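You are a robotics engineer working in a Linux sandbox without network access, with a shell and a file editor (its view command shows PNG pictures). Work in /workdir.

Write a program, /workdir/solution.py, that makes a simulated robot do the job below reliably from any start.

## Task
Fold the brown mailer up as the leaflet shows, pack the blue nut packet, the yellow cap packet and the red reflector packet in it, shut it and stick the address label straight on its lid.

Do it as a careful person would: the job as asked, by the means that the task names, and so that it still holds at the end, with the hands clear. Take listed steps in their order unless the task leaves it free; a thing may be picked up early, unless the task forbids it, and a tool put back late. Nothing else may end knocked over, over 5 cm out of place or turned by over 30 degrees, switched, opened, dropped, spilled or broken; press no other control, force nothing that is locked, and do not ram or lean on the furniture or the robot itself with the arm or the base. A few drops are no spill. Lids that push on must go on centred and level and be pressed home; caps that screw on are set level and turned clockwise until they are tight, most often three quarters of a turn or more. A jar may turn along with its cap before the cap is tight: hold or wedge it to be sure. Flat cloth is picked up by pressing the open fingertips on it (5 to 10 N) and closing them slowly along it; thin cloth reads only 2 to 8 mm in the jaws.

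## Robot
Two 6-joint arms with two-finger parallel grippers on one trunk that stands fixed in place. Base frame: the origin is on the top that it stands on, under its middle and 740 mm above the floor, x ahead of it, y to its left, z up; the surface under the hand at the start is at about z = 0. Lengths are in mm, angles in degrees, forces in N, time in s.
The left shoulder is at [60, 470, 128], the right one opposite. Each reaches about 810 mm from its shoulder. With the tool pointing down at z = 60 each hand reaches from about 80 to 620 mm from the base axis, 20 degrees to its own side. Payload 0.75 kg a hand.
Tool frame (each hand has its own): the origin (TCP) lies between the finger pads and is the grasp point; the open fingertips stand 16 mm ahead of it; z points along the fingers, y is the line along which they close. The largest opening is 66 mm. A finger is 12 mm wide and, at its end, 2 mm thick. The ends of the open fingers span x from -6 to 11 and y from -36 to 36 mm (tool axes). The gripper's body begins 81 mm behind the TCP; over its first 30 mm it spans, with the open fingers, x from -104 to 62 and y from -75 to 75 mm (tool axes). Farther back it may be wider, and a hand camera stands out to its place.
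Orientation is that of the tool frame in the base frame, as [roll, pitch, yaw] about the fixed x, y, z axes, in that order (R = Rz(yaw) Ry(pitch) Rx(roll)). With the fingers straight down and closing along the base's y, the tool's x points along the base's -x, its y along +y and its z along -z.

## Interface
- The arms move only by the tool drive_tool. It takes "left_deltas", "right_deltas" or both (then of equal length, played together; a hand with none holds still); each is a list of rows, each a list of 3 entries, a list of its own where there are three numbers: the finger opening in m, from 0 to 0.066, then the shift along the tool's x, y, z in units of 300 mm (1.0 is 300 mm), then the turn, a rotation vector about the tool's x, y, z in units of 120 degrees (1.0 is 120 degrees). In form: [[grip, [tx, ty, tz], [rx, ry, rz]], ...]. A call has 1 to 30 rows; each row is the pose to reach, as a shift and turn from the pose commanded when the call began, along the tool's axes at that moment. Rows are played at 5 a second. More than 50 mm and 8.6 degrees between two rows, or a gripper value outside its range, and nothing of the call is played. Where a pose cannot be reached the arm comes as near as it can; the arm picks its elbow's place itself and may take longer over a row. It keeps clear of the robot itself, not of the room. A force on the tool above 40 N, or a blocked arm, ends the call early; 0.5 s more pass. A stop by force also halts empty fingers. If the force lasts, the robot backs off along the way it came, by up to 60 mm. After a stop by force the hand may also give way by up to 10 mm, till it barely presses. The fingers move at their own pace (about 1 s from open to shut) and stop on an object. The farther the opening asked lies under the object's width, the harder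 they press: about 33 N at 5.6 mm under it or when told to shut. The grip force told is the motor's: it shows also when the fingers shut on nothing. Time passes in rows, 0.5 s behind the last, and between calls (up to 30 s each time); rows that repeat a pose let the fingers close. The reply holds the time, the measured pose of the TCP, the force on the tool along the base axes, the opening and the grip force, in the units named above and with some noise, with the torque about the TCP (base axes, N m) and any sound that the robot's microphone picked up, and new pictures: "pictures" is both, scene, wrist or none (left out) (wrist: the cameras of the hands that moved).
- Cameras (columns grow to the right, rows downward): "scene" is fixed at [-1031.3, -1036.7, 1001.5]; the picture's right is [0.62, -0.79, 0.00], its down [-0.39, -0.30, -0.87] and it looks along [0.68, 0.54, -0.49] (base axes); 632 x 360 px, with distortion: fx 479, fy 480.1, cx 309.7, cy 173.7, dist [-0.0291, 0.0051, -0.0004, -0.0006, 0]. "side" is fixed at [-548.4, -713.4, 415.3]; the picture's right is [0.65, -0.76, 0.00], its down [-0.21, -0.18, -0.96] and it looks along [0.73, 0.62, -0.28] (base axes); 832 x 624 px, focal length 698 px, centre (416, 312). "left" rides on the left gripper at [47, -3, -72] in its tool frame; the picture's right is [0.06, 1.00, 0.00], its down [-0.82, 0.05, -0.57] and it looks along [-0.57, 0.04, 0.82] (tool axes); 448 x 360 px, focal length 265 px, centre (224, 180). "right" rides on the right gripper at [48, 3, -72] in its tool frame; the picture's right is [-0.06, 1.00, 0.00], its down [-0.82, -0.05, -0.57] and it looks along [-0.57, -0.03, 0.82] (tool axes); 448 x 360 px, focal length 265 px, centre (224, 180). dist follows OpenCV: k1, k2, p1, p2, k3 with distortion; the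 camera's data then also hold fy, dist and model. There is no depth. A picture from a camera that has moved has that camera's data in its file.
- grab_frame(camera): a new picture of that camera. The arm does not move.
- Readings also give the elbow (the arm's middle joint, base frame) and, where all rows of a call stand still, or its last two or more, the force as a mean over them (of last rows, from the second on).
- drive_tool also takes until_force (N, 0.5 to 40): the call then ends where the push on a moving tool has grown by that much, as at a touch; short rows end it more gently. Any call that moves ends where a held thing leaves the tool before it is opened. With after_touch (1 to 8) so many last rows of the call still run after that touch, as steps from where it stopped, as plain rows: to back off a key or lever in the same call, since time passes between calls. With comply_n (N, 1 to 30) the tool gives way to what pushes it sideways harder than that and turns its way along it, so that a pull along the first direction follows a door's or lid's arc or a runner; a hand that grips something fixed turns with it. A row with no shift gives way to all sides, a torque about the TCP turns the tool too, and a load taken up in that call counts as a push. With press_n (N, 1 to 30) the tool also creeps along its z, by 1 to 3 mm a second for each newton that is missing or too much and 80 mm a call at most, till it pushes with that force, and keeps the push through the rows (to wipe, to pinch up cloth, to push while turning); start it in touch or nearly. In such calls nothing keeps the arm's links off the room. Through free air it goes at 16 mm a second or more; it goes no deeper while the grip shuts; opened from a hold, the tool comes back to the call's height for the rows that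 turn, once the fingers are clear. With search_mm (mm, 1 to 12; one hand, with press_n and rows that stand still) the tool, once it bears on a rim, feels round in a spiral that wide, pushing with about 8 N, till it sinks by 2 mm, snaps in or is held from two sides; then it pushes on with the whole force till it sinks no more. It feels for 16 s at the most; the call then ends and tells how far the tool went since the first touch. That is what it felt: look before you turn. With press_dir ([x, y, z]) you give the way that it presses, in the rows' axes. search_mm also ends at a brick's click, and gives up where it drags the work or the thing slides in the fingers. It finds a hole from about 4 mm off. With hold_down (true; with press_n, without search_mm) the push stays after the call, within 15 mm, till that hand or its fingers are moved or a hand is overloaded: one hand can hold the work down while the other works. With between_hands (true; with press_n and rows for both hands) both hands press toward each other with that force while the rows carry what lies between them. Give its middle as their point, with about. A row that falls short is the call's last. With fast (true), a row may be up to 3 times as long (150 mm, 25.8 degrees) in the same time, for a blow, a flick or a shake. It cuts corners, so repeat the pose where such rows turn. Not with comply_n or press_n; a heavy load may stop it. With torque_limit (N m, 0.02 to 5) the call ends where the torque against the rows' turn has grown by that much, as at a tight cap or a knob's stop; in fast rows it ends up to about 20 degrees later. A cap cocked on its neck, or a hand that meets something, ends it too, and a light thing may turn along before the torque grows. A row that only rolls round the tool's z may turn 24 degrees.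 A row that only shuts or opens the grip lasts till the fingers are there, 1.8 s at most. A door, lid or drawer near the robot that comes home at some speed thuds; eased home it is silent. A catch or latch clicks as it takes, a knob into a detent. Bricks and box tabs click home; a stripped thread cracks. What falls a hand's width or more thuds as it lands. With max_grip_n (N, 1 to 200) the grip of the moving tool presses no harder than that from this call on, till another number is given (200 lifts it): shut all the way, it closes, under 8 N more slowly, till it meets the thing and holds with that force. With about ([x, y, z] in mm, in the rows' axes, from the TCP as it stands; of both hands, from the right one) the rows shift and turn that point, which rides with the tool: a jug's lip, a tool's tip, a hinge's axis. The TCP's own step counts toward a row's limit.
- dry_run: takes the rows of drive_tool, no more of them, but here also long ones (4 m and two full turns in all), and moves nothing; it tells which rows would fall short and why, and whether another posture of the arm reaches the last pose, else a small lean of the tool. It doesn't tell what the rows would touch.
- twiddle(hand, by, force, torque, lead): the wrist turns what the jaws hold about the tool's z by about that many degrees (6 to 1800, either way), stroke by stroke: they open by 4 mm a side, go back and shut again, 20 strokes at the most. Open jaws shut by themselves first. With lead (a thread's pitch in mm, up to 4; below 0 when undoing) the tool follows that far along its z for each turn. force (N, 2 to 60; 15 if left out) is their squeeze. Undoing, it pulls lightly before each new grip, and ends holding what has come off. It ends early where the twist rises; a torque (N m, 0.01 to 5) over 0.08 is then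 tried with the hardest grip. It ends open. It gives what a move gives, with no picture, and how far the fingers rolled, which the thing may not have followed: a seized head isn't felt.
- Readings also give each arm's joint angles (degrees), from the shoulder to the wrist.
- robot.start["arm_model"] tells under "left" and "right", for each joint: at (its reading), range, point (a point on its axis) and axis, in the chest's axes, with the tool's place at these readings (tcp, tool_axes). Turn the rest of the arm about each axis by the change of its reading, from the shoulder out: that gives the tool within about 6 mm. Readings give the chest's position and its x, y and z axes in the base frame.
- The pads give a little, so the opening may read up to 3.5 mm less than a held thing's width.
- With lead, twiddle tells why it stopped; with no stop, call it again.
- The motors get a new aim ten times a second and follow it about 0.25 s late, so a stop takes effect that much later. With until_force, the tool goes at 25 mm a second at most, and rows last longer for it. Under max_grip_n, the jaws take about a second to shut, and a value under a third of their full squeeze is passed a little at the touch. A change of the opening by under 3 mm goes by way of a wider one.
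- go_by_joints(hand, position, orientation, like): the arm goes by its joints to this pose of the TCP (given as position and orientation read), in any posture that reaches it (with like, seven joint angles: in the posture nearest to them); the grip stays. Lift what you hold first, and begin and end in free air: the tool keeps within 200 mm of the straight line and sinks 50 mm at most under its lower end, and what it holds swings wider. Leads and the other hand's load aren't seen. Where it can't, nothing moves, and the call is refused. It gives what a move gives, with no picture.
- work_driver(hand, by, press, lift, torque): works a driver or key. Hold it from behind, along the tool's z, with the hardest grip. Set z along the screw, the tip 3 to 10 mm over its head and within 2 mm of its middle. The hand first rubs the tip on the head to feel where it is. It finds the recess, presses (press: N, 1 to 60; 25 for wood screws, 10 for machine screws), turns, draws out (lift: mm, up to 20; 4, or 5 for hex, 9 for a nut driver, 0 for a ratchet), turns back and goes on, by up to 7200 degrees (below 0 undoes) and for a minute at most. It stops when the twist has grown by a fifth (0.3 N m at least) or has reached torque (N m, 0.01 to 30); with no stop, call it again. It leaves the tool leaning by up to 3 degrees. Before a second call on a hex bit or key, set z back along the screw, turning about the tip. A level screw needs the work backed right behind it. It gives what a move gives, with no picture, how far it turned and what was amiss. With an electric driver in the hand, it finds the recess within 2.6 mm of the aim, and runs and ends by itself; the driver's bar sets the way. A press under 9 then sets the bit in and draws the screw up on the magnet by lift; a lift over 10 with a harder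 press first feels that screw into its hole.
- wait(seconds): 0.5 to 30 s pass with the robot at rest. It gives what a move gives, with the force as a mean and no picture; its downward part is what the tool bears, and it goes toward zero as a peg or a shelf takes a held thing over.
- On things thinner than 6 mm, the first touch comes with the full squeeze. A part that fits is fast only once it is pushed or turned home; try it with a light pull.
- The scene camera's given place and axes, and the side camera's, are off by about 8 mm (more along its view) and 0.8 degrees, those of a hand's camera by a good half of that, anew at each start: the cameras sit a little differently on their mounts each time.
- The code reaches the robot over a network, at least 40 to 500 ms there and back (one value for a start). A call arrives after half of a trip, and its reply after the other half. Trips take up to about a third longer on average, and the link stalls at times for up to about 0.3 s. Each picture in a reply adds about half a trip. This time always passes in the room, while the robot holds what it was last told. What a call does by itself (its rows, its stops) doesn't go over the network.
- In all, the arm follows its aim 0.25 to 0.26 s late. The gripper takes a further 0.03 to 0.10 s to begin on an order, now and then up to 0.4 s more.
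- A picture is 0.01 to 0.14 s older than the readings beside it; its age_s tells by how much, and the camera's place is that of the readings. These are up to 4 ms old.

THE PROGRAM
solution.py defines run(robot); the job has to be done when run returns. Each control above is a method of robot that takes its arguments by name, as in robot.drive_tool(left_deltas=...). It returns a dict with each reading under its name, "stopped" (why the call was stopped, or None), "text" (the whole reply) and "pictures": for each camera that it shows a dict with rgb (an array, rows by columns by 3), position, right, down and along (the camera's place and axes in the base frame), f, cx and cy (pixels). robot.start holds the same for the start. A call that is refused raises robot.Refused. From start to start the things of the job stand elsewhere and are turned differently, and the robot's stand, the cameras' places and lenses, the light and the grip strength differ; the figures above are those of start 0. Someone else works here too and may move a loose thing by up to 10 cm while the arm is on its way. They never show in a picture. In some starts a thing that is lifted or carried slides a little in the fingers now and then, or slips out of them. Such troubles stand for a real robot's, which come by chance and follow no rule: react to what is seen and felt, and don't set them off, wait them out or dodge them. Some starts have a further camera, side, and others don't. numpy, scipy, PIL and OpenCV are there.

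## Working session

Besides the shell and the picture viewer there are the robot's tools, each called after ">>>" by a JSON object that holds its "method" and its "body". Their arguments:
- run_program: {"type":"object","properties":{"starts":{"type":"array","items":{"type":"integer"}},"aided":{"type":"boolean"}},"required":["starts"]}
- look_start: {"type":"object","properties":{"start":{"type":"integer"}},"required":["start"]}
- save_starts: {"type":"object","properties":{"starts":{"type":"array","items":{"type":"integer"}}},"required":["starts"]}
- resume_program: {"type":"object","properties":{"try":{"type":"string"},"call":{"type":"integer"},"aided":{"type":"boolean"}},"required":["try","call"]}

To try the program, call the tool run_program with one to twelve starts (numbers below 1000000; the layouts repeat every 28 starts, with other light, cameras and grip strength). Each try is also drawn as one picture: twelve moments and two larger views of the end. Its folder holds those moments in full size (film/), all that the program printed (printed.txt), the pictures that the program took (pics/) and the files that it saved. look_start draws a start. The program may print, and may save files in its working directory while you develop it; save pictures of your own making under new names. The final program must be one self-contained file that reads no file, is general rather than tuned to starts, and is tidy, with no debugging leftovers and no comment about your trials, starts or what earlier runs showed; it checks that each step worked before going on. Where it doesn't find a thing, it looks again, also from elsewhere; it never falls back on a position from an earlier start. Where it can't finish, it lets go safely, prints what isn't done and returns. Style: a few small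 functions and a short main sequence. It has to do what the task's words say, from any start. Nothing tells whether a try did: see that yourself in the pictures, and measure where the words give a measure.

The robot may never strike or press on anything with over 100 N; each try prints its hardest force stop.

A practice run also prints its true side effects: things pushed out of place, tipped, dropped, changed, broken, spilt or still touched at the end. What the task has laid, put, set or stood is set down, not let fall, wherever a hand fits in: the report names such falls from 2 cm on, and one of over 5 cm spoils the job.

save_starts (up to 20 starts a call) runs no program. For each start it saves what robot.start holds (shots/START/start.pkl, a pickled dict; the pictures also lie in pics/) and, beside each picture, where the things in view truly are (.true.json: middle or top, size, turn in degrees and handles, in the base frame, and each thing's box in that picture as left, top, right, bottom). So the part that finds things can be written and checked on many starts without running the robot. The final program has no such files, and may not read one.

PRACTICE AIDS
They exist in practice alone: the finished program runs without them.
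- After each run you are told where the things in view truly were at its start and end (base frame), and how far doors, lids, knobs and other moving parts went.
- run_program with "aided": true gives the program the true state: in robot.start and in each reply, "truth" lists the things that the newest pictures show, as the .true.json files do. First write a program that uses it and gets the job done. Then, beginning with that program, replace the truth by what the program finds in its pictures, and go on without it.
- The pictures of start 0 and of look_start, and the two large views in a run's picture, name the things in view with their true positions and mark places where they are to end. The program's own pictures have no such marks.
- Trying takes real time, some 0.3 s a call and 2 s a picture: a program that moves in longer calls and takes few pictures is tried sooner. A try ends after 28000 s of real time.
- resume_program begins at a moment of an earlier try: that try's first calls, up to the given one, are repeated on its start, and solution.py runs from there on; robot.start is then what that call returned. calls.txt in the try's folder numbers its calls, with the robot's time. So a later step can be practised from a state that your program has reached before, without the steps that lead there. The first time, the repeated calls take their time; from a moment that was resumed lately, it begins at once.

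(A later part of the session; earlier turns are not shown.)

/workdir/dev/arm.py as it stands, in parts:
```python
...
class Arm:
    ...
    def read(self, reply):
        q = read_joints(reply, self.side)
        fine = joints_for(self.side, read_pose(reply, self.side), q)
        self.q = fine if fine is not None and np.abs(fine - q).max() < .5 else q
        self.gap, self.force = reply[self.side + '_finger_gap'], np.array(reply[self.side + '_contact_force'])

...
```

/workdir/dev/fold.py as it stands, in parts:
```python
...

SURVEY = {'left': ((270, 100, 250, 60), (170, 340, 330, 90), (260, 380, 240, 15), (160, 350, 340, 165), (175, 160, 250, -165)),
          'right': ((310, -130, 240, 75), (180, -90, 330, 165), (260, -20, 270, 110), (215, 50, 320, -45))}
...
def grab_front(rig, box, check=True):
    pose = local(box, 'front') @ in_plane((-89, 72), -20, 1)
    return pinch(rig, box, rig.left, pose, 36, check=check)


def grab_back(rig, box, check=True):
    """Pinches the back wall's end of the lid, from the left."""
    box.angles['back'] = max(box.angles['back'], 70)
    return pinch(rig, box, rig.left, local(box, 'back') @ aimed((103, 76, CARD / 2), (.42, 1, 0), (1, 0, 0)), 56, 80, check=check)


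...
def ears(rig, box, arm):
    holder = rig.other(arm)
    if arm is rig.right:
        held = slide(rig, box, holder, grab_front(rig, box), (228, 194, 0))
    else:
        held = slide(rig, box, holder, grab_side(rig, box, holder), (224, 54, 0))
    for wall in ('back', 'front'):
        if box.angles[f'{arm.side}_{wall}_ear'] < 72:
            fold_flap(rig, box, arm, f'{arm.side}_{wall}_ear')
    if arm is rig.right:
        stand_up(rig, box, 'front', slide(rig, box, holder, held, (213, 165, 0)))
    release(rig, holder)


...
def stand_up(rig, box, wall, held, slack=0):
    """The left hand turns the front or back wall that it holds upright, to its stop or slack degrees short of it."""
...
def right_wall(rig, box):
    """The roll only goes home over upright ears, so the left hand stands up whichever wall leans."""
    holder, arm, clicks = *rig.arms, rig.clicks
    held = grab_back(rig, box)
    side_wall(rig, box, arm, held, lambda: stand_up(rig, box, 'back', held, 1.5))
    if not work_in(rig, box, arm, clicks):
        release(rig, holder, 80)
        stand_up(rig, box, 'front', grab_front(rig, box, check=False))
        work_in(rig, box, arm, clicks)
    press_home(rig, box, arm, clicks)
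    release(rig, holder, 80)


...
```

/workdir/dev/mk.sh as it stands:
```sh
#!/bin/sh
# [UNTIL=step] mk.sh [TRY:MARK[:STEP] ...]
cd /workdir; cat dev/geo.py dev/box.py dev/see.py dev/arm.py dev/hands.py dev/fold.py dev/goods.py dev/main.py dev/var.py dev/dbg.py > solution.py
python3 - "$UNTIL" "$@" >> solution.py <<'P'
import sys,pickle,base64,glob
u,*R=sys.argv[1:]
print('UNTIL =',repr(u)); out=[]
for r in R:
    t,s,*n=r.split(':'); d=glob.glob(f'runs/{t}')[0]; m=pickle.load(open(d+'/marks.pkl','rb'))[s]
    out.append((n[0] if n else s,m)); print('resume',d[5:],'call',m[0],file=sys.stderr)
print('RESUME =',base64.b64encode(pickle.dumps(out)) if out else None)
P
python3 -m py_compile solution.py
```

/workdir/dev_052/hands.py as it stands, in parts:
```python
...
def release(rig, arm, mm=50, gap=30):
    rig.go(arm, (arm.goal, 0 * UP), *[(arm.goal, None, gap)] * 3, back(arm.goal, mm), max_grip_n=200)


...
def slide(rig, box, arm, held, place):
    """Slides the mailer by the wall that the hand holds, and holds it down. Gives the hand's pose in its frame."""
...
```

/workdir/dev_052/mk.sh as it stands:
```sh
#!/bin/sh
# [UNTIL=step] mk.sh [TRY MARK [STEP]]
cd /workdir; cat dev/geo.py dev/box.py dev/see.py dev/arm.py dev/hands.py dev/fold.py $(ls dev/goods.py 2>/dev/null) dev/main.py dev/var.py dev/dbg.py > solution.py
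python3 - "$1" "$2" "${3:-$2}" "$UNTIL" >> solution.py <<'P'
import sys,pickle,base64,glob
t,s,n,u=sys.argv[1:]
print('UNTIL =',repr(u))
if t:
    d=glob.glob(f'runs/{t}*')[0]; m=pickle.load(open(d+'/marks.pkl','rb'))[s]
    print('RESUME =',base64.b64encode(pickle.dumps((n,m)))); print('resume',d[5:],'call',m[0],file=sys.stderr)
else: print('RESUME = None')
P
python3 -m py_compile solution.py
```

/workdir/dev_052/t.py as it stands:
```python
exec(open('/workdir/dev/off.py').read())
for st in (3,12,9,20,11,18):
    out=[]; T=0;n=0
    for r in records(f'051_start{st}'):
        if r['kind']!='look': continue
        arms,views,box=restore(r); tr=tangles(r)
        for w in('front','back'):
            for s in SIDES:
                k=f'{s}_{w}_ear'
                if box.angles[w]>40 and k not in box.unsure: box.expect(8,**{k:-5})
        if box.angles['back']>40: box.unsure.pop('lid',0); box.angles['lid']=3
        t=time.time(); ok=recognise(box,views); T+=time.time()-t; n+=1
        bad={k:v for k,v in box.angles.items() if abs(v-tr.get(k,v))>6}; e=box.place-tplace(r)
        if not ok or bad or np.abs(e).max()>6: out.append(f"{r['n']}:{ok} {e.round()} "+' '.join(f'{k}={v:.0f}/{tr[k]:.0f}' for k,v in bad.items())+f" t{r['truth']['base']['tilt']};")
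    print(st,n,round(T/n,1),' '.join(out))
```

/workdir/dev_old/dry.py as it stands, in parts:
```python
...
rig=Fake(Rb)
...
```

```bash
cd /workdir; cat dev/arm.py dev/hands.py dev/main.py dev/dbg.py
```

```text
# ---------------------------------------------------------------- moving the arms

SIDES = ('left', 'right')
DOWN = np.diag([-1., 1., -1., 1.])
TIP = np.array([3.4, 0, 16.3])          # the middle of the shut fingertips, in the tool frame
OPEN = 66.
JOINT_AXES = (2, 1, 1, 2, 1, 2)
STIFFNESS = np.array([200., 340, 320, 60, 120, 40])     # N m a radian


class Trouble(Exception):
    """A step has not worked."""


class Stopped(Trouble):
    """The robot has ended a move early."""


class Slipped(Stopped):
    """It has done so because something left the fingers."""


def droop_and_drag(side, q):
    """How far each joint sags under the arm's weight, and how far friction lets it trail its command."""
    frames = links(side, q)
    out = frames[0][:3, 0]
    weights = ((7.8, frames[1], (20, 0, 200)), (3.1, frames[2], (0, 0, 100)), (4., frames[3], (0, 0, 250)),
               (10., frames[5], (-18, 0, 93)))
    shoulder, elbow = (sum(w * (apply(F, c) - frames[j][:3, 3]) @ out for w, F, c in weights[j - 1:]) / 1000
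                       for j in (1, 2))
    return np.array([0, .09 * shoulder, .11 * elbow, 0, 0, 0]), np.array([.18, .1 + .063 * abs(shoulder), .47, .2, .26, .2])


class Aim(NamedTuple):
    """What a hand is to do: its true pose, its opening and the force (N, base axes) that its fingertips exert."""
    pose: np.ndarray
    grip: float
    push: np.ndarray


class Arm:
    """One arm. Its poses are where the tool truly is: the readings, corrected by its stand and its joints' offsets."""

    def __init__(self, side, reply):
        self.side, self.bearing = side, 0.
        self.stand, self.offsets, self.seat = np.zeros((3, 6))
        self.mount = inv(read_pose(reply, side)) @ camera_pose(reply['pictures'][side])
        self.white = white_of(reply['pictures'][side])
        self.read(reply)
        self.command, self.way = read_pose(reply, side), np.zeros(6)
        self.aim = Aim(self.pose, min(self.gap, OPEN), np.zeros(3))

    def read(self, reply):
        q = read_joints(reply, self.side)
        fine = joints_for(self.side, read_pose(reply, self.side), q)
        self.q = fine if fine is not None and np.abs(fine - q).max() < .5 else q
        self.gap, self.force = reply[self.side + '_finger_gap'], np.array(reply[self.side + '_contact_force'])

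    @property
    def footing(self):
        """The transform from where the arm should stand to where it does."""
        return shift(*SHOULDER[self.side]) @ twist(self.stand) @ inv(shift(*SHOULDER[self.side]))

    def true(self, q):
        return self.footing @ forward(self.side, q + self.offsets)

    @property
    def pose(self):
        return self.true(self.q)

    @property
    def camera(self):
        """The hand's camera in the tool frame."""
        return self.mount @ twist(self.seat)

    @property
    def goal(self):
        return self.aim.pose

    def joints(self, aim, near):
        """The joint readings that reach a pose, with what the joints yield under the push added."""
        q = joints_for(self.side, inv(self.footing) @ aim.pose, near)
        if q is None:
            raise Trouble(f'the {self.side} hand cannot reach {aim.pose[:3, 3].round()}')
        tip = apply(aim.pose, TIP + (0, self.bearing, 0))
        torques = [np.cross(tip - F[:3, 3], aim.push) @ F[:3, k] for F, k in zip(links(self.side, q), JOINT_AXES)]
        return q - self.offsets + np.degrees(np.array(torques) / 1000 / STIFFNESS)

    def commands(self, aims):
        """For each aim, the command that brings the soft arm there, and the way its joints last moved."""
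        q, way, out = self.joints(self.aim, self.q), self.way, []
        for aim in aims:
            last, q = q, self.joints(aim, q)
            way = np.clip(way + (q - last) / .2, -1, 1)
            droop, drag = droop_and_drag(self.side, q)
            out.append((forward(self.side, q - droop + drag * way), way))
        return out

    def learn(self, share):
        """In free air: take what is left between aim and reading into the idea of the command."""
        droop, drag = droop_and_drag(self.side, self.q)
        self.command = blend(self.command, forward(self.side, self.q - droop + drag * self.way), share)

    def halt(self, reply, aims):
        """After a stop, the command is the measured pose."""
        row = re.search(r'row (\d+)', reply['stopped'])
        grip = aims[min(int(row.group(1)), len(aims)) - 1 if row else -1].grip
        self.command, self.way, self.aim = read_pose(reply, self.side), np.zeros(6), Aim(self.pose, grip, np.zeros(3))

    def track(self, path, grip=None, push=None, mm=30, degrees=6):
        """Rows along a path of poses; a pose may come as (pose, push) or (pose, push, grip)."""
        start, rows = self.aim._replace(grip=self.aim.grip if grip is None else grip), []
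        for point in path:
            T, force, gap = (*point, None)[:3] if isinstance(point, tuple) else (point, push, None)
            end = Aim(T, start.grip if gap is None else gap, start.push if force is None else np.array(force, float))
            way = untwist(inv(start.pose) @ T)
            n = int(np.ceil(max(1, np.linalg.norm(way[:3]) / mm, np.linalg.norm(way[3:]) / degrees,
                                np.linalg.norm(end.push - start.push) / 4)))
            rows += [Aim(blend(start.pose, T, i / n), end.grip, start.push + (end.push - start.push) * i / n)
                     for i in range(1, n + 1)]
            start = end
        return rows


class Rig:
    """Both arms, and the calls that move them."""

    def __init__(self, robot):
        self.robot, self.clicks = robot, 0
        self.arms = self.left, self.right = [Arm(side, robot.start) for side in SIDES]

    def other(self, arm):
        return self.arms[arm is self.left]

    def take(self, reply):
        self.clicks += str(reply.get('heard')).count('click')
        for arm in self.arms:
            arm.read(reply)
        return reply

    def views(self, *arms):
        """New pictures from these arms' cameras."""
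        pictures = self.play({arm: [arm.aim] for arm in arms}, 'wrist')['pictures']
        return [View(pictures[arm.side], arm) for arm in arms]

    def scene(self):
        return View(self.robot.grab_frame(camera='scene')['pictures']['scene'])

    def play(self, tracks, pictures='none', **options):
        """Plays {arm: aims}, a row for each aim."""
        count = max(map(len, tracks.values()))
        for first in range(0, count, 30):
            rows, plans = {}, {}
            for arm, track in tracks.items():
                aims = (track + track[-1:] * count)[first:min(first + 30, count)]
                plans[arm] = aims, arm.commands(aims)
                moves = [untwist(inv(arm.command) @ C) for C, _ in plans[arm][1]]
                rows[arm.side + '_deltas'] = [[aim.grip / 1000, (m[:3] / 300).tolist(), (m[3:] / 120).tolist()]
                                              for aim, m in zip(aims, moves)]
            reply = self.take(self.robot.drive_tool(pictures=pictures, **rows, **options))
            for arm, (aims, commands) in plans.items():
                if reply['stopped']:
                    arm.halt(reply, aims)
                else:
                    arm.aim, (arm.command, arm.way) = aims[-1], commands[-1]
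            if reply['stopped']:
                raise (Slipped if 'held thing' in reply['stopped'] else Stopped)(reply['stopped'])
        return reply

    def move(self, paths, grip=None, push=None, mm=30, degrees=6, free=False, **options):
        """Moves {arm: path}; the hands start together. With free, they end in free air."""
        self.play({arm: arm.track(path, grip, push, mm, degrees) for arm, path in paths.items()}, **options)
        for arm in paths if free else ():
            if apart(arm.pose, arm.goal) > 14:
                arm.learn(1)
                self.play({arm: [arm.aim._replace(pose=blend(arm.pose, arm.goal, i / 5)) for i in (1, 2, 3, 4, 5, 5)]}, fast=True)
                if apart(arm.pose, arm.goal) > 18:
                    arm.learn(1)
                    goal, arm.aim = arm.goal, arm.aim._replace(pose=arm.pose)
                    raise Trouble(f'the {arm.side} hand falls short of {goal[:3, 3].round()}')
            arm.learn(.5)

    def go(self, arm, *path, **options):
        self.move({arm: path or [arm.goal]}, **options)

    def grip(self, arm, gap, rows=5, **options):
        self.go(arm, *[arm.goal] * rows, grip=gap, **options)


# ---------------------------------------------------------------- ways to use a hand

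UP = np.array([0, 0, 1.])
CLEAR = 260.            # above the open lid
SIGN = {'left': 1, 'right': -1}


def hand(point, heading, tilt, finger=0., roll=0):
    """Tool pose: the tip of a finger (y offset) at point; the fingers lean toward heading and close along it."""
    return shift(*point) @ turn('z', heading - 90) @ turn('x', tilt) @ turn('z', roll) @ DOWN @ shift(*-(TIP + (0, finger, 0)))


def aimed(tip, axis, bracket, finger=0.):
    """Tool pose: a fingertip at tip, the wrist in the direction axis from it, the camera on the side opposite bracket."""
    z = -unit(axis)
    y = unit(np.cross(bracket, z))
    T = shift(*tip)
    T[:3, :3] = np.c_[np.cross(y, z), y, z]
    return T @ shift(*-(TIP + (0, finger, 0)))


def looking(arm, eye, target, heading):
    """Tool pose: the camera at eye, with target above the fingers in its picture; they lie toward heading."""
    z = unit(np.subtract(target, eye))
    x = unit(np.cross(turn('z', heading)[:3, 0], z))
    T = shift(*eye)
    T[:3, :3] = np.c_[x, np.cross(z, x), z]
    return T @ turn('x', -10) @ inv(arm.camera)


def back(T, mm):
    return T @ shift(0, 0, -mm)


def above(T, z):
    return shift(0, 0, z - T[2, 3]) @ T


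def steps(a, b, step):
    return np.linspace(a, b, int(np.ceil(abs(b - a) / step)) + 1)


def swing(arm, A, B):
    """The poses from A to B with all joints turning evenly."""
    a, b = joints_for(arm.side, A, arm.q), joints_for(arm.side, B)
    if a is None or b is None:
        raise Trouble(f'the {arm.side} hand cannot reach {B[:3, 3].round()}')
    return [forward(arm.side, q) for q in np.linspace(a, b, int(np.abs(b - a).max() / 12) + 2)[1:]]


def aloft(arm, T, z):
    """T raised toward the height z as far as the wrist bends, and drawn in as far as the arm's reach demands."""
    for height in np.arange(z, T[2, 3], -15):
        x, y, rise = apply(above(T, height), (0, 0, -HAND)) - SHOULDER[arm.side]
        keep = min(1., np.sqrt(max(590 ** 2 - rise ** 2, 0)) / np.hypot(x, y))
        raised = shift(x * (keep - 1), y * (keep - 1), 0) @ above(T, height)
        q = joints_for(arm.side, raised, arm.q)
        if q is not None and q[4] < JOINT_HIGH[4] - 5:
            return raised
    return T


def travel(rig, arm, *path, over=120., grip=None, gently=False):
    """Up to the height over, across, and down to the path's first pose."""
    A, B = (aloft(arm, T, over) for T in (arm.goal, path[0]))
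    rig.go(arm, A, A, *swing(arm, A, B), B, *path, path[-1], free=True, grip=grip,
           **({} if gently else {'mm': 48, 'degrees': 15, 'fast': True}))


def bear(rig, arm, newtons, tries=3):
    """Trims the downward push till the hand feels that force."""
    for _ in range(tries):
        if abs(newtons - arm.force[2]) < 3:
            return
        rig.go(arm, push=np.r_[arm.aim.push[:2], max(arm.aim.push[2] - (newtons - arm.force[2]) * .8, -newtons - 15)])


def press(rig, arm, T, newtons, over=120.):
    """Sets the shut fingertips down at T."""
    travel(rig, arm, shift(0, 0, 25) @ T, over=over, grip=0)
    rig.go(arm, shift(0, 0, 7) @ T, mm=10, free=True)
    rig.go(arm, T, (T, -.7 * newtons * UP), mm=4)
    bear(rig, arm, newtons)


def let_up(rig, *arms, mm=40):
    rig.move({arm: [(arm.goal, 0 * UP), shift(0, 0, 5) @ arm.goal, shift(0, 0, mm) @ arm.goal] for arm in arms})


def release(rig, arm, mm=50, gap=30):
    rig.go(arm, (arm.goal, 0 * UP), *[(arm.goal, None, gap)] * 3, back(arm.goal, mm), max_grip_n=200)


# ---------------------------------------------------------------- keeping an eye on the mailer

def look(rig, box, *arms):
    """Updates the mailer's place and angles from these arms' cameras. Tells whether the pictures bear it out."""
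    return recognise(box, rig.views(*arms or rig.arms))


def watch(rig, box, arm, place=None, shifted=(0, 0, 0)):
    """Takes a free hand out of the way, to where its camera sees the mailer (at a place where it is going to be)."""
    s, target = SIGN[arm.side], apply(planar(*(box.place if place is None else place)), (25, 0, 55))
    eye = np.array([200 if s < 0 else 235, np.clip(target[1] + 245 * s, -230, 400), 335]) + shifted
    T = looking(arm, eye, target, np.degrees(np.arctan2(*(target - eye)[1::-1])))
    if apart(T, arm.goal) > 25 or arm.aim.grip < OPEN:
        travel(rig, arm, T, over=CLEAR if box.angles['back'] > 20 else 150)
        rig.grip(arm, OPEN, 4 if arm.gap < OPEN - 5 else 1)


def inspect(rig, box, *arms):
    """Looks at the mailer with these free hands, from elsewhere too if need be."""
    for shifted in ((0, 0, 0), (60, 0, 15), (-35, 0, 30)):
        for arm in arms or rig.arms:
            watch(rig, box, arm, shifted=shifted)
        if look(rig, box, *arms):
            return
    raise Trouble('the mailer is not where or as it should be')


def approach(rig, box, arm, pose, **options):
    """Goes to a pose in the mailer's frame, and again while the mailer turns out to lie elsewhere."""
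    for _ in range(4):
        travel(rig, arm, box.pose @ pose, **options)
        if not look(rig, box):
            inspect(rig, box)
        if apart(box.pose @ pose, arm.goal) < 10:
            return
    raise Trouble('the mailer does not stay in place')


def pinch(rig, box, arm, pose, gap, run=45, over=CLEAR, check=True, side=None):
    """Pinches card at a pose in the mailer's frame, coming along the fingers or from the side. Gives the pose back."""
    outside = back(pose, run) if side is None else shift(0, 0, 15) @ shift(*side) @ pose
    if check:
        approach(rig, box, arm, outside, grip=gap, over=over)
    else:
        travel(rig, arm, box.pose @ outside, grip=gap, over=over)
    rig.go(arm, box.pose @ (back(pose, run - 8) if side is None else shift(*side) @ pose), box.pose @ pose, mm=12)
    rig.grip(arm, 0, 6 if gap > 50 else 5)
    if arm.gap < .7:
        raise Trouble('the fingers shut on nothing')
    return pose


def slide(rig, box, arm, held, place):
    """Slides the mailer by the wall that the hand holds, and holds it down. Gives the hand's pose in its frame."""
    other = rig.other(arm)
    watch(rig, box, other, place)
    rig.go(arm, (arm.goal, 0 * UP), planar(*place) @ held, mm=10, degrees=2)
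    rig.go(arm, push=-10 * UP)
    box.place[:] = place
    inspect(rig, box, other)
    return inv(box.pose) @ arm.goal


# ---------------------------------------------------------------- the job

def withdraw(rig):
    """Lets go of the mailer after a step that failed."""
    for arm in rig.arms:
        arm.bearing = 0
        if arm.goal[2, 3] < 215:
            try:
                release(rig, arm, 45, min(max(arm.gap + 20, 30), OPEN))
            except Trouble as trouble:
                print(trouble)


def plan(rig, box):
    """The steps: what each is called, what does it, and what shows that it is done."""
    left, right = rig.arms
    label = Slab('address label', (80, 56, 0))
    blue, red, yellow = (Slab('blue nut packet', (70, 45, 16), (209, 12, .33)), Slab('red reflector packet', (75, 40, 16), (1, 10, .38)),
                         Slab('yellow cap packet', (80, 46, 16), (45, 6, .47)))

    def bent(angle, *names):
        return lambda: all(box.angles[name] > angle for name in names)
    return (
        ('front wall', lambda: front_wall(rig, box), bent(68, 'front')),
        ('back wall', lambda: back_wall(rig, box), bent(64, 'back')),
        ('right ears', lambda: ears(rig, box, right), bent(72, 'right_back_ear', 'right_front_ear')),
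        ('right wall', lambda: right_wall(rig, box), lambda: 'right' in box.locked),
        ('left ears', lambda: ears(rig, box, left), bent(72, 'left_back_ear', 'left_front_ear')),
        ('left wall', lambda: left_wall(rig, box), lambda: 'left' in box.locked),
        ('blue packet', lambda: pack(rig, box, blue, -1), lambda: packed(box, blue)),
        ('red packet', lambda: pack(rig, box, red, 1), lambda: packed(box, red)),
        ('yellow packet', lambda: pack(rig, box, yellow, 0), lambda: packed(box, yellow)),
        ('right wing', lambda: wing(rig, box, right), bent(78, 'right_wing')),
        ('left wing', lambda: wing(rig, box, left), bent(78, 'left_wing')),
        ('tuck flap', lambda: tuck(rig, box), lambda: box.angles['tuck'] > 44 and box.angles['lid'] > 15),
        ('lid', lambda: shut(rig, box), bent(82, 'lid')),
        ('label', lambda: stick_label(rig, box, label), lambda: labelled(label)))


def attempt(rig, box, name, do, done):
    for _ in range(TRIES):
        try:
            do()
        except Trouble as trouble:
            print(f'{name}: {trouble}')
            withdraw(rig)
        inspect(rig, box)
        if done():
            return True
    return False
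TRIES = 2

# ======== development overlay
import pickle, base64, inspect as _insp, time as _time
np.set_printoptions(precision=1, suppress=True, linewidth=170)
LOG = open('log.txt', 'w'); LOOKS = []
def log(*a): print(*a, file=LOG, flush=True)
def arr(v, d=0): return '[' + ' '.join(f'{x:.{d}f}' for x in v).replace('-0 ', '0 ') + ']'
def short(k): return k.replace('left_', 'L').replace('right_', 'R').replace('_', '')
class Dev:
    truth = {}; old = {}; rig = None; box = None
    def __init__(s, robot, n): s.r, s.n, s.start = robot, n, robot.start; s.note(robot.start)
    def note(s, r):
        Dev.now = {t['name'].replace('brown mailer ', '').replace('brown mailer', 'base').replace('wall top', 'top').replace(' wall', '').replace('lid wing', 'wing').replace(' flap', '').replace(' ', '_'): t for t in r.get('truth', [])}
        Dev.truth.update(Dev.now); Dev.reply = r
    def __getattr__(s, k):
        def f(**a):
            s.n += 1; r = getattr(s.r, k)(**a); s.note(r)
            if r.get('heard'): log('SOUND', s.n, r['heard'])
            if r.get('stopped'): log('STOP', s.n, r['stopped'][:130]); print('STOP', s.n, where(), r['stopped'][:110])
            return r
        return f
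def where():
    fr = [f.function + ':' + str(f.lineno) for f in _insp.stack(0) if f.function not in ('go', 'move', 'play', 'f', 'where', 'state', '<lambda>', 'grip', '_play', '_look', 'attempt', 'run', '_track') and 'solution' in f.filename]
    return '<'.join([fr[0]] + [x.split(':')[0] for x in fr[1:3]]) if fr else ''
def true_place():
    m = Dev.truth['base']; return np.array([*m['centre'][:2], (m['yaw'] + 180) % 180 - 90])
def true_angles(): return {k: t['now'] for k, t in Dev.truth.items() if 'now' in t}
def state(arms):
    known = 'base' in Dev.truth
    B = planar(*true_place()) if known else Dev.box.pose
    s = f"{Dev.rig.robot.n} {where()} t={Dev.reply.get('clock', 0):.0f}" + (f" box={arr(true_place())}t{Dev.truth['base']['tilt']}" if known else '')
    for a in arms: s += f" {a.side[0].upper()}{arr(apply(inv(B) @ a.pose, TIP))} e{arr(a.pose[:3, 3] - a.goal[:3, 3])} F{arr(a.force)} g={a.gap}"
    ch = {k: round(v) for k, v in true_angles().items() if abs(v - Dev.old.get(k, 0)) > 1.5}; Dev.old.update(ch)
    if any(apart(a.pose, a.goal) > 30 for a in arms): log('TEXT', [l[:200] for l in Dev.reply['text'].split('\n') if not re.match('clock|left_|right_|chest|truth', l)][:3], *[arr(a.q) for a in arms])
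    w = where()
    if known and any(k in w for k in ('work_in', 'press_home', 'close_roll', 'roll_over', 'gather', 'stand_up')):
        A = true_angles(); sd = 'left' if 'right' in Dev.box.locked else 'right'; o, t, i = (A[sd + k] for k in ('_outer', '_top', '_inner')); c = np.radians(np.cumsum([o, t, i])); L = np.array([59, 6.7, 60.1])
        ch = {k: v for k, v in ch.items() if k not in (sd + '_outer', sd + '_top', sd + '_inner', 'front', 'back')}
        s += f" o{o} t{t} i{i} tab({98 + L @ np.cos(c):.1f},{1.5 + L @ np.sin(c):.1f}) f{A['front']} b{A['back']}"
    log(s, ' '.join(f'{short(k)}={v}' for k, v in sorted(ch.items())))
_play0, _view0, _look0, _track0 = Rig.play, Rig.views, look, track
def _play(s, tracks, pictures='none', **o):
    try: return _play0(s, tracks, pictures, **o)
    finally: pictures == 'none' and state(tracks)
def _view(s, *arms):
    vs = _view0(s, *arms)
    for v in vs:
        p = dict(Dev.reply['pictures'][v.arm.side]); p['rgb'] = cv2.imencode('.png', p['rgb'])[1]; Dev.views.append((p, v.arm.side, v.q, v.gap, s.robot.n))
    return vs
Dev.views = []
def keep(kind, prior=None):
    LOOKS.append(dict(kind=kind, where=where(), n=Dev.rig.robot.n, views=Dev.views, prior=prior, cal={a.side: (a.offsets.copy(), a.seat.copy(), a.mount, a.white, a.stand.copy()) for a in Dev.rig.arms}, truth=pickle.loads(pickle.dumps(Dev.truth)), fresh=list(Dev.now)))
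    Dev.views = []
    with open('looks.pkl', 'ab') as f: pickle.dump(LOOKS.pop(), f)
def _track(box, views):
    ok = _track0(box, views); Dev.sup.append('%d/%.2f' % ok); return ok
def _look(rig, box, *arms):
    if Dev.views: keep('other')
    prior = pickle.loads(pickle.dumps(box.__dict__)); Dev.sup = []; t = _time.process_time()
    ok = _look0(rig, box, *arms); keep('look', prior)
    s = f"{rig.robot.n} LOOK {where()} {''.join(a.side[0] for a in arms or rig.arms)} {'ok' if ok else 'BAD'} {' '.join(Dev.sup)} {_time.process_time() - t:.1f}s"
    if 'base' in Dev.truth:
        tr = true_angles(); s += f" err={arr(box.place - true_place(), 1)} " + ' '.join(f'{short(k)}={v:.0f}({tr[k]:.0f})' for k, v in box.angles.items() if k in tr and abs(v - tr[k]) > 3)
    else: s += f" {arr(box.place, 1)} " + ' '.join(f'{short(k)}={v:.0f}' for k, v in box.angles.items() if k in box.unsure and abs(v - Dev.old.get(k, 0)) > 2); Dev.old.update(box.angles)
    log(s)
    if not ok: print(s)
    return ok
Rig.play, Rig.views, look, track = _play, _view, _look, _track
_follow0 = follow
def follow(thing, view, *a):
    prior = pickle.loads(pickle.dumps(thing.__dict__)); ok = _follow0(thing, view, *a); t = Dev.now.get(thing.name.replace(' ', '_')); keep('follow', prior)
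    yaw = np.degrees(np.arctan2(thing.pose[1, 0], thing.pose[0, 0]))
    log(Dev.rig.robot.n, 'FOLLOW', where(), thing.name[:3], ok, arr(thing.place, 1), t and 'err=' + arr(np.r_[thing.pose[:3, 3] - (0, 0, thing.size[2] / 2) - t['centre'], (yaw - t['yaw'] + 45) % 90 - 45], 1) + f" tilt {t['tilt']}")
    return ok
def run(robot):
    marks, first = {}, None
    start = robot.start
    if RESUME:
        first, (n, arms, boxd, clicks) = min(pickle.loads(base64.b64decode(RESUME)), key=lambda m: sum(np.abs(a['q'] - read_joints(start, a['side'])).sum() for a in m[1][1]))
        start['pictures'] = {a['side']: dict(rgb=np.zeros((9, 9, 3)), position=(0, 0, 0), right=(1, 0, 0), down=(0, 1, 0), along=(0, 0, 1)) for a in arms}
    Dev.rig = rig = Rig(Dev(robot, n if RESUME else 0)); Dev.box = box = Box()
    if RESUME:
        box.__dict__.update(boxd); rig.clicks = clicks
        for a, d in zip(rig.arms, arms): a.__dict__.update(d); a.aim = Aim(*d['aim'])
    else:
        try: survey(rig, box)
        except Trouble as t: print('SURVEY', t); keep('survey'); return
        keep('survey'); log('cal', *[arr(v, 1) for a in rig.arms for v in (a.offsets, a.stand[:5])], arr(box.place - true_place(), 1) if 'base' in Dev.truth else '')
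    if not RESUME and EXTRA: EXTRA(rig, box); keep('extra')
    done = []
    try:
        for name, do, ok in plan(rig, box):
            if first and name != first: continue
            first = None
            marks[name] = pickle.loads(pickle.dumps((rig.robot.n, [{**a.__dict__, 'aim': tuple(a.aim)} for a in rig.arms], box.__dict__, rig.clicks)))
            pickle.dump(marks, open('marks.pkl', 'wb')); log('==', name, rig.robot.n)
            if name == UNTIL: break
            if not attempt(rig, box, name, do, ok): print('FAILED', name); assert 'packet' in name, name
            done.append(name)
    except Trouble as t: print('GAVE UP', name, t)
    except AssertionError: pass
    if Dev.views: keep('other')
    print('done', len(done), done[-1:], 'cpu', round(_time.process_time()))
```

```bash
cd /workdir; cat dev/goods.py dev/box.py; cat dev/off.py dev/mont.py dev/t.py
```

```text
# ---------------------------------------------------------------- packing and labelling

LID_TOP = 61.


def peer(rig, arm, target, height=290):
    """A picture of a spot, from above."""
    out = unit(np.subtract(target, SHOULDER[arm.side]) * (1, 1, 0))
    travel(rig, arm, looking(arm, target + height * (UP - .4 * out), target, np.degrees(np.arctan2(out[1], out[0]))), grip=OPEN, over=170)
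    return rig.views(arm)[0]


def locate(rig, thing, level, spots):
    for x, y in spots:
        if spot(thing, peer(rig, rig.right, (x, y, level), 330 - level), level):
            return
    raise Trouble(f'the {thing.name} is not to be seen')


def packed(box, packet):
    """Whether a packet lies in the mailer, out of the way of the wings and the tuck flap."""
    corners = apply(inv(box.pose) @ packet.pose, packet.corners)
    return np.all((corners > (-49, -85, -9)) & (corners < (60, 85, 45)))


def packet_grasp(packet):
    """The tool across a packet, leaning away from the robot's post and from the label."""
    packet.place[3] = (packet.place[3] + 60) % 180 - 60
    aside = packet.pose[:2, 1] @ (-.09, -.11)
    return aimed((3, 0, -9), (.2, aside, 1), (1, 0, 0))


def take_packet(rig, box, packet):
    """Gives the tool's pose in the packet's frame, or None if it lies in the mailer already."""
    arm, seen = rig.right, False
    for _ in range(5):
        if not seen:
            locate(rig, packet, 28, ((90, -190), (130, -50), (box.place[0] - 20, box.place[1]), (30, -250), (240, -200)))
        if packed(box, packet):
            return None
        held = packet_grasp(packet)
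        travel(rig, arm, shift(0, 0, 60) @ packet.pose @ held, grip=packet.size[1] + 15, over=170)
        seen = follow(packet, rig.views(arm)[0])
        if seen and apart(shift(0, 0, 60) @ packet.pose @ held, arm.goal) < 12:
            rig.go(arm, shift(0, 0, 22) @ packet.pose @ held, mm=15, free=True)
            rig.go(arm, packet.pose @ held, mm=10)
            rig.grip(arm, 0, 6, max_grip_n=18)
            if abs(arm.gap - packet.size[1]) > 6:
                raise Trouble(f'the fingers have missed the {packet.name}')
            return held
    raise Trouble(f'the {packet.name} does not stay in place')


def pack(rig, box, packet, s):
    """Lays a packet in the mailer's middle, or, tipped so that the fingers clear the wall, at the side s."""
    arm, width = rig.right, packet.size[1]

    def lying(tip):
        return (box.pose @ shift(3, s * (78 - width), CARD + .5) @ turn('x', tip * s)
                @ shift(0, s * width / 2, packet.size[2]) @ turn('z', 180))

    def doors():
        return [shift(*box.way(x, y * s, z)) @ lying(14) @ held for x, y, z in ((-25, -8, 92), (-5, -6, 70))]
    held = take_packet(rig, box, packet)
    if held is None:
        return
    rig.go(arm, shift(0, 0, 30) @ arm.goal, mm=15)
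    travel(rig, arm, doors()[0], over=130, gently=True)
    if not look(rig, box, rig.left):
        inspect(rig, box, rig.left)
    rig.go(arm, *doors(), shift(0, 0, 12) @ lying(14) @ held, free=True, mm=20)
    rig.go(arm, lying(14) @ held, mm=4)
    rig.go(arm, *[arm.goal] * 4, back(arm.goal, 20), *doors()[::-1], grip=width + 7, max_grip_n=200)
    packet.put(lying(0))
    if not follow(packet, rig.views(arm)[0]):
        locate(rig, packet, 19, [box.place[:2] + (-20, y) for y in (30 * s, 60 * s + 20)])


def label_hand(pitch, x=-26., z=0.):
    """The tool pinching the label's near end, in the frame of the label as it lies flat."""
    return aimed((x, 0, z), (-np.cos(np.radians(pitch)), 0, np.sin(np.radians(pitch))), (0, 1, 0))


def take_label(rig, label):
    """Pinches the end that stands out from the feeder, and peels the label off. Gives the hand's turn away from the post."""
    arm = rig.right
    locate(rig, label, 87, ((220, -200), (180, -130), (250, -270)))
    if not follow(label, peer(rig, arm, label.place[:3].copy(), 170), (8, 8, 3, 8, .01)):
        raise Trouble('the label is not clearly seen')
    label.place[3] = (label.place[3] + 90) % 180 - 90
    askew = turn('y', np.interp(label.place[1], (-190, -150), (0, -12)), TIP)
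    grasp = label.pose @ label_hand(20) @ askew
    travel(rig, arm, back(grasp, 45), grip=30, over=190)
    rig.go(arm, back(grasp, 32), free=True)
    rig.go(arm, grasp, mm=10)
    rig.grip(arm, 0, 5)
    rig.go(arm, *[label.pose @ label_hand(20, x - 26, z) @ askew for x, z in ((1, 8), (4, 20), (9, 35), (12, 60))], mm=4)
    rig.go(arm, label.pose @ label_hand(31, 50, 80) @ askew, mm=15)
    return askew


def over_lid(rig, box):
    """The left hand's view from straight above the label's place."""
    eye, target = apply(box.pose, [(35, 66, 278), (12, -18, LID_TOP)])
    travel(rig, rig.left, looking(rig.left, eye, target, -80), grip=OPEN, over=200)
    return rig.views(rig.left)[0]


def regrip(rig, box, label, askew):
    """The tool's turn and shift on the label, as the other hand's camera sees them."""
    hinge = label_hand(-6, 0)
    label.frame, label.place[:] = rig.right.pose @ inv(hinge @ askew), (26, 0, 0, 0, 0)
    if not follow(label, over_lid(rig, box), (5, 5, 1, 8, 3), (22, 14, 8, 5, 3)):
        raise Trouble('the label is not in the fingers')
    x, y, _, yaw, _ = label.place
    return inv(hinge) @ inv(planar(x, y, yaw) @ shift(-26, 0, 0)) @ hinge @ askew


def thumb(x, y, z=0.):
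    return aimed((x, y, z), (.3, .35, 1), (0, 1, 0))


def make_room(rig, box):
    """Draws the shut mailer away from the robot's post, which the hand with the label has to pass."""
    for _ in range(3):
        if box.place[0] > 262:
            return
        press(rig, rig.left, box.pose @ thumb(0, 0, LID_TOP), 9)
        box.place[0] = 275
        rig.go(rig.left, (rig.left.goal, (4, 0, -9)), box.pose @ thumb(0, 0, LID_TOP), mm=5)
        let_up(rig, rig.left)
        inspect(rig, box)


def stick_label(rig, box, label):
    """Sets the label's far end on the lid, rolls the rest down, lets go of it and dabs it flat."""
    helper, arm = rig.arms
    make_room(rig, box)
    askew = take_label(rig, label)
    if not look(rig, box, helper):
        inspect(rig, box, helper)
    spot_on_lid = box.pose @ shift(2, -18, LID_TOP)
    travel(rig, arm, spot_on_lid @ label_hand(31, -14, 58) @ askew, over=170, gently=True)
    askew = regrip(rig, box, label, askew)
    way_down = ((31, -13.5, 50), (31, -13.5, 40), (32, -19, 31), (34, -23.5, 21), (37, -26.5, 12), (40, -28, 6))
    path = [spot_on_lid @ label_hand(*at) @ askew for at in way_down]
    rig.go(arm, path[0], free=True, mm=10)
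    rig.go(arm, *path[1:], mm=3)
    press(rig, helper, spot_on_lid @ thumb(22, 0), 8, over=200)
    rig.go(arm, *[(shift(*box.way(.32 * gap, 0, .38 * gap)) @ path[-1], None, gap) for gap in (4, 8, 8)])
    rig.go(arm, *[shift(*box.way(*way)) @ arm.goal for way in ((-8, 0, 0), (-20, 0, 3))], mm=3)
    rig.go(arm, shift(*box.way(0, -60, 50)) @ arm.goal, shift(*box.way(40, -170, 90)) @ arm.goal)
    let_up(rig, helper, mm=12)
    for x, y in ((8, 0), (-6, 0), (-20, 0), (-34, 0), (-33, 20), (-33, -20), (0, -20), (0, 20), (35, 20), (35, 0), (35, -20)):
        lifted, down = (spot_on_lid @ thumb(x, y, z) for z in (11, 0))
        rig.go(helper, lifted, down, (down, -6 * UP), (down, 0 * UP), lifted, mm=8)
    check_label(rig, box, label)


def check_label(rig, box, label):
    """Finds the label on the lid; its place is then given in the mailer's frame."""
    view = over_lid(rig, box)
    track(box, [view])
    label.frame, label.place[:] = box.pose, (2, -18, LID_TOP, 0, 0)
    if not follow(label, view, (8, 8, 1, 8, .01), (22, 14, 8, 5, 3)):
        label.frame = np.eye(4)
        raise Trouble('the label is not on the lid')


def labelled(label):
    x, y, _, yaw, _ = label.place
    return abs(x - 2) < 15 and abs(y + 18) < 15 and abs(yaw) < 6 and not np.allclose(label.frame, np.eye(4))

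# ---------------------------------------------------------------- the mailer
# Its frame lies on the table under the middle of the base; x runs to the lid, y to the left.

CARD = 3.


def mirrored(half):
    return half + [(x, -y) for x, y in reversed(half)]


def build_panels():
    """name: (parent, a point of its crease, the crease's axis, outline on the flat blank)."""
    ear = [(58.5, 94.7), (58.5, 143), (62, 147), (97, 147), (110.5, 123), (112.5, 94.7)]
    notch = [(-115.5, 10), (-111, 9), (-107, 5.5), (-105.5, 0.1)]
    panels = {
        'base': (None, None, None, mirrored([(-56.5, 98), (56.5, 98)])),
        'front': ('base', (-56.5, 0), (0, 1, 0), mirrored(notch[::-1] + [(-115.5, 94.7), (-56.5, 94.7)])),
        'back': ('base', (56.5, 0), (0, -1, 0), mirrored([(56.5, 94.7), (115.5, 94.7)])),
        'lid': ('back', (115.5, 0), (0, -1, 0), mirrored([(115.5, 87), (225, 87)])),
        'tuck': ('lid', (225, 0), (0, -1, 0), mirrored([(225, 83), (257, 83), (267, 80.3), (274.3, 73), (277, 63)]))}
    for s, sign in (('left', 1), ('right', -1)):
        for name, parent, crease, outline in (
                ('front_ear', 'front', 94.7, [(-x, y) for x, y in ear[::-1]]),
                ('back_ear', 'back', 94.7, ear),
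                ('wing', 'lid', 87, [(116.5, 87), (120, 103), (130, 116), (145, 128), (165, 137), (200, 137), (218, 87)]),
                ('outer', 'base', 98, [(-56.5, 98), (-56.5, 157), (56.5, 157), (56.5, 98)]),
                ('top', s + '_outer', 157, [(-53, 157), (-53, 163.7), (53, 163.7), (53, 157)]),
                ('inner', s + '_top', 163.7, [(-53, 163.7), (-49.5, 221), (49.5, 221), (53, 163.7)])):
            panels[s + '_' + name] = (parent, (0, sign * crease), (sign, 0, 0), [(x, sign * y) for x, y in outline[::sign]])
    return panels


PANELS = build_panels()


def panel_frames(angles):
    """For each panel, the transform from the flat blank to its folded place."""
    frames = {'base': np.eye(4)}
    for name, (parent, point, axis, _) in PANELS.items():
        if parent:
            frames[name] = frames[parent] @ turn(axis, angles.get(name, 0), np.r_[point, CARD / 2])
    return frames



class Box:
    """Where the mailer is thought to lie (x, y, turn), its creases' angles, and how unsure those are."""

    def __init__(self):
        self.place, self.angles = np.zeros(3), {name: 0. for name in PANELS if name != 'base'}
        self.unsure, self.locked = {}, set()

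    @property
    def pose(self):
        return planar(*self.place)

    def frame(self, panel, **angles):
        return self.pose @ panel_frames({**self.angles, **angles})[panel]

    def way(self, x, y, z):
        """A direction given in the mailer's axes."""
        return apply(turn('z', self.place[2]), (x, y, z))

    def expect(self, unsure, **angles):
        self.angles.update(angles)
        self.unsure.update(dict.fromkeys(angles, unsure))
"""offline helpers"""
import pickle,json,time,sys,glob,os
from PIL import Image
for f in('geo','box','see','arm','hands'): exec(open(f'/workdir/dev/{f}.py').read())
np.set_printoptions(precision=2,suppress=True,linewidth=170)
def pic(f):
    p=json.load(open(f[:-4]+'.json')); p['rgb']=np.array(Image.open(f).convert('RGB')); return p
def draw(views,box,out='/workdir/pics/m.png',cols=4,scale=1.,reach=2):
    ims=[]
    for v in views:
        im=cv2.resize(np.clip(v.colour-4,0,255).astype(np.uint8),None,fx=scale,fy=scale,interpolation=cv2.INTER_CUBIC)
        _,px,n=outline(v,box); hit=~np.isnan(find_falls(v.warm,v.light,px,n,reach,.22))
        for p,h in zip(px,hit): cv2.circle(im,tuple(np.round((p+.5)*scale-.5).astype(int)),1,(0,255,0) if h else (255,0,0),-1)
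        ims.append(im)
    h,w=max(i.shape[0] for i in ims),max(i.shape[1] for i in ims); cols=min(cols,len(ims))
    W=np.zeros((h*((len(ims)+cols-1)//cols),w*cols,3),np.uint8)
    for k,i in enumerate(ims): W[k//cols*h:k//cols*h+i.shape[0],k%cols*w:k%cols*w+i.shape[1]]=i
    Image.fromarray(W).save(out)
def records(run):
    out=[]
    with open(glob.glob(f'/workdir/runs/{run}')[0]+'/looks.pkl','rb') as f:
        try:
            while True: out.append(pickle.load(f))
        except EOFError: return out
def restore(r):
    arms={}
    for h,(o,s,m,w,*st) in r['cal'].items():
        a=arms[h]=Arm.__new__(Arm); a.side,a.offsets,a.seat,a.mount,a.white=h,o.copy(),s.copy(),m,w; a.stand=st[0].copy() if st else np.zeros(6)
    views=[]
    for p,h,q,g,n in r['views']:
        a=arms[h]; a.q,a.gap=q,g; views.append(View({**p,'rgb':cv2.imdecode(p['rgb'],1)},a))
    box=Box()
    if r['prior']: box.__dict__.update(pickle.loads(pickle.dumps(r['prior'])))
    return arms,views,box
def tplace(r):
    m=r['truth']['base']; return np.array([*m['centre'][:2],(m['yaw']+180)%180-90])
def tangles(r): return {k:t['now'] for k,t in r['truth'].items() if 'now' in t}
import sys,glob
from PIL import Image, ImageDraw
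def mont(files,out,cols=3,scale=1.0,rot=False):
    ims=[Image.open(f).convert('RGB') for f in files]
    if rot: ims=[m.rotate(180) for m in ims]
    w=int(max(m.width for m in ims)*scale);h=int(max(m.height for m in ims)*scale)
    W=Image.new('RGB',(w*cols,h*((len(ims)+cols-1)//cols)))
    for i,(m,f) in enumerate(zip(ims,files)):
        m=m.resize((int(m.width*scale),int(m.height*scale)),Image.LANCZOS)
        ImageDraw.Draw(m).text((3,3),f.split('/')[-1][:-4],fill=(255,255,0))
        W.paste(m,((i%cols)*w,(i//cols)*h))
    W.save(out)
if __name__=='__main__':
    a=sys.argv[1:]
    mont(a[3:],'/workdir/pics/m.png',int(a[0]),float(a[1]),a[2]=='r')
import sys; sys.path.insert(0,'/workdir/dev')
src=open('/workdir/solution.py').read(); exec(src[:src.index('# ======== dev')])
np.set_printoptions(precision=0,suppress=True,linewidth=170)
def raw(side,T):
    global JOINT_LOW,JOINT_HIGH
    a,b=JOINT_LOW,JOINT_HIGH; JOINT_LOW,JOINT_HIGH=a*0-999,a*0+999; q=joints_for(side,T); JOINT_LOW,JOINT_HIGH=a,b
    return q, None if q is None else round(np.hypot(*(links(side,q)[4][:2,3]-SHOULDER[side][:2])))
```

```bash
cd /workdir; python3 - <<'P'
s=open('dev/fold.py').read()
s=s.replace("""        stand_up(rig, box, 'front', slide(rig, box, holder, held, (213, 165, 0)))
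""","""        stand_up(rig, box, 'front', slide(rig, box, holder, held, ROLLING_PLACE))
""")
s=s.replace("""    holder, arm, clicks = *rig.arms, rig.clicks
    held = grab_back(rig, box)
""","""    holder, arm, clicks = *rig.arms, rig.clicks
    if np.any(np.abs(box.place - ROLLING_PLACE) > (18, 15, 7)):
        stand_up(rig, box, 'front', slide(rig, box, holder, grab_front(rig, box), ROLLING_PLACE))
        release(rig, holder)
    held = grab_back(rig, box)
""")
s=s.replace("""SURVEY = {""","""ROLLING_PLACE = (213, 165, 0)           # where both hands reach the right wall
SURVEY = {""",1)
open('dev/fold.py','w').write(s)
P
sh dev/mk.sh; python3 dev/dry.py 0 2>&1 | grep -v "lown=-[0-9@]*$" | grep -v lever | tail -15
```

```text
press_home:1212<right_wall:1259 rq3lo=-6
take_packet:1395<pack:1413 R:f+/board=3 R:f-/board=3 rown=-8
take_packet:1396<pack:1413 R:f+/board=4 R:f-/board=4 rown=-8
pack:1421 R:f-/base=4 R:f+/base=3
pack:1422 R:f+/right_inner=4 R:f-/base=2 R:f+/base=3 R:f-/left_top=5 R:f-/left_inner=3
travel:802<take_packet:1391<pack:1413 rown=-8
take_packet:1394<pack:1413 rown=-8
pack:1416 rown=-8
travel:802<pack:1417 rown=-8
fold_flap:1100<wing:1291 LR:bracket/rail=13
fold_flap:1101<wing:1291 LR:bracket/rail=13
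tuck:1309 LR:bracket/rail=12
take_label:1445<stick_label:1488 R:f+/feeder=9 R:f-/feeder=9
take_label:1446<stick_label:1488 R:f-/feeder=9 R:f+/feeder=10
calls 342 sim s 783 pics 90
```

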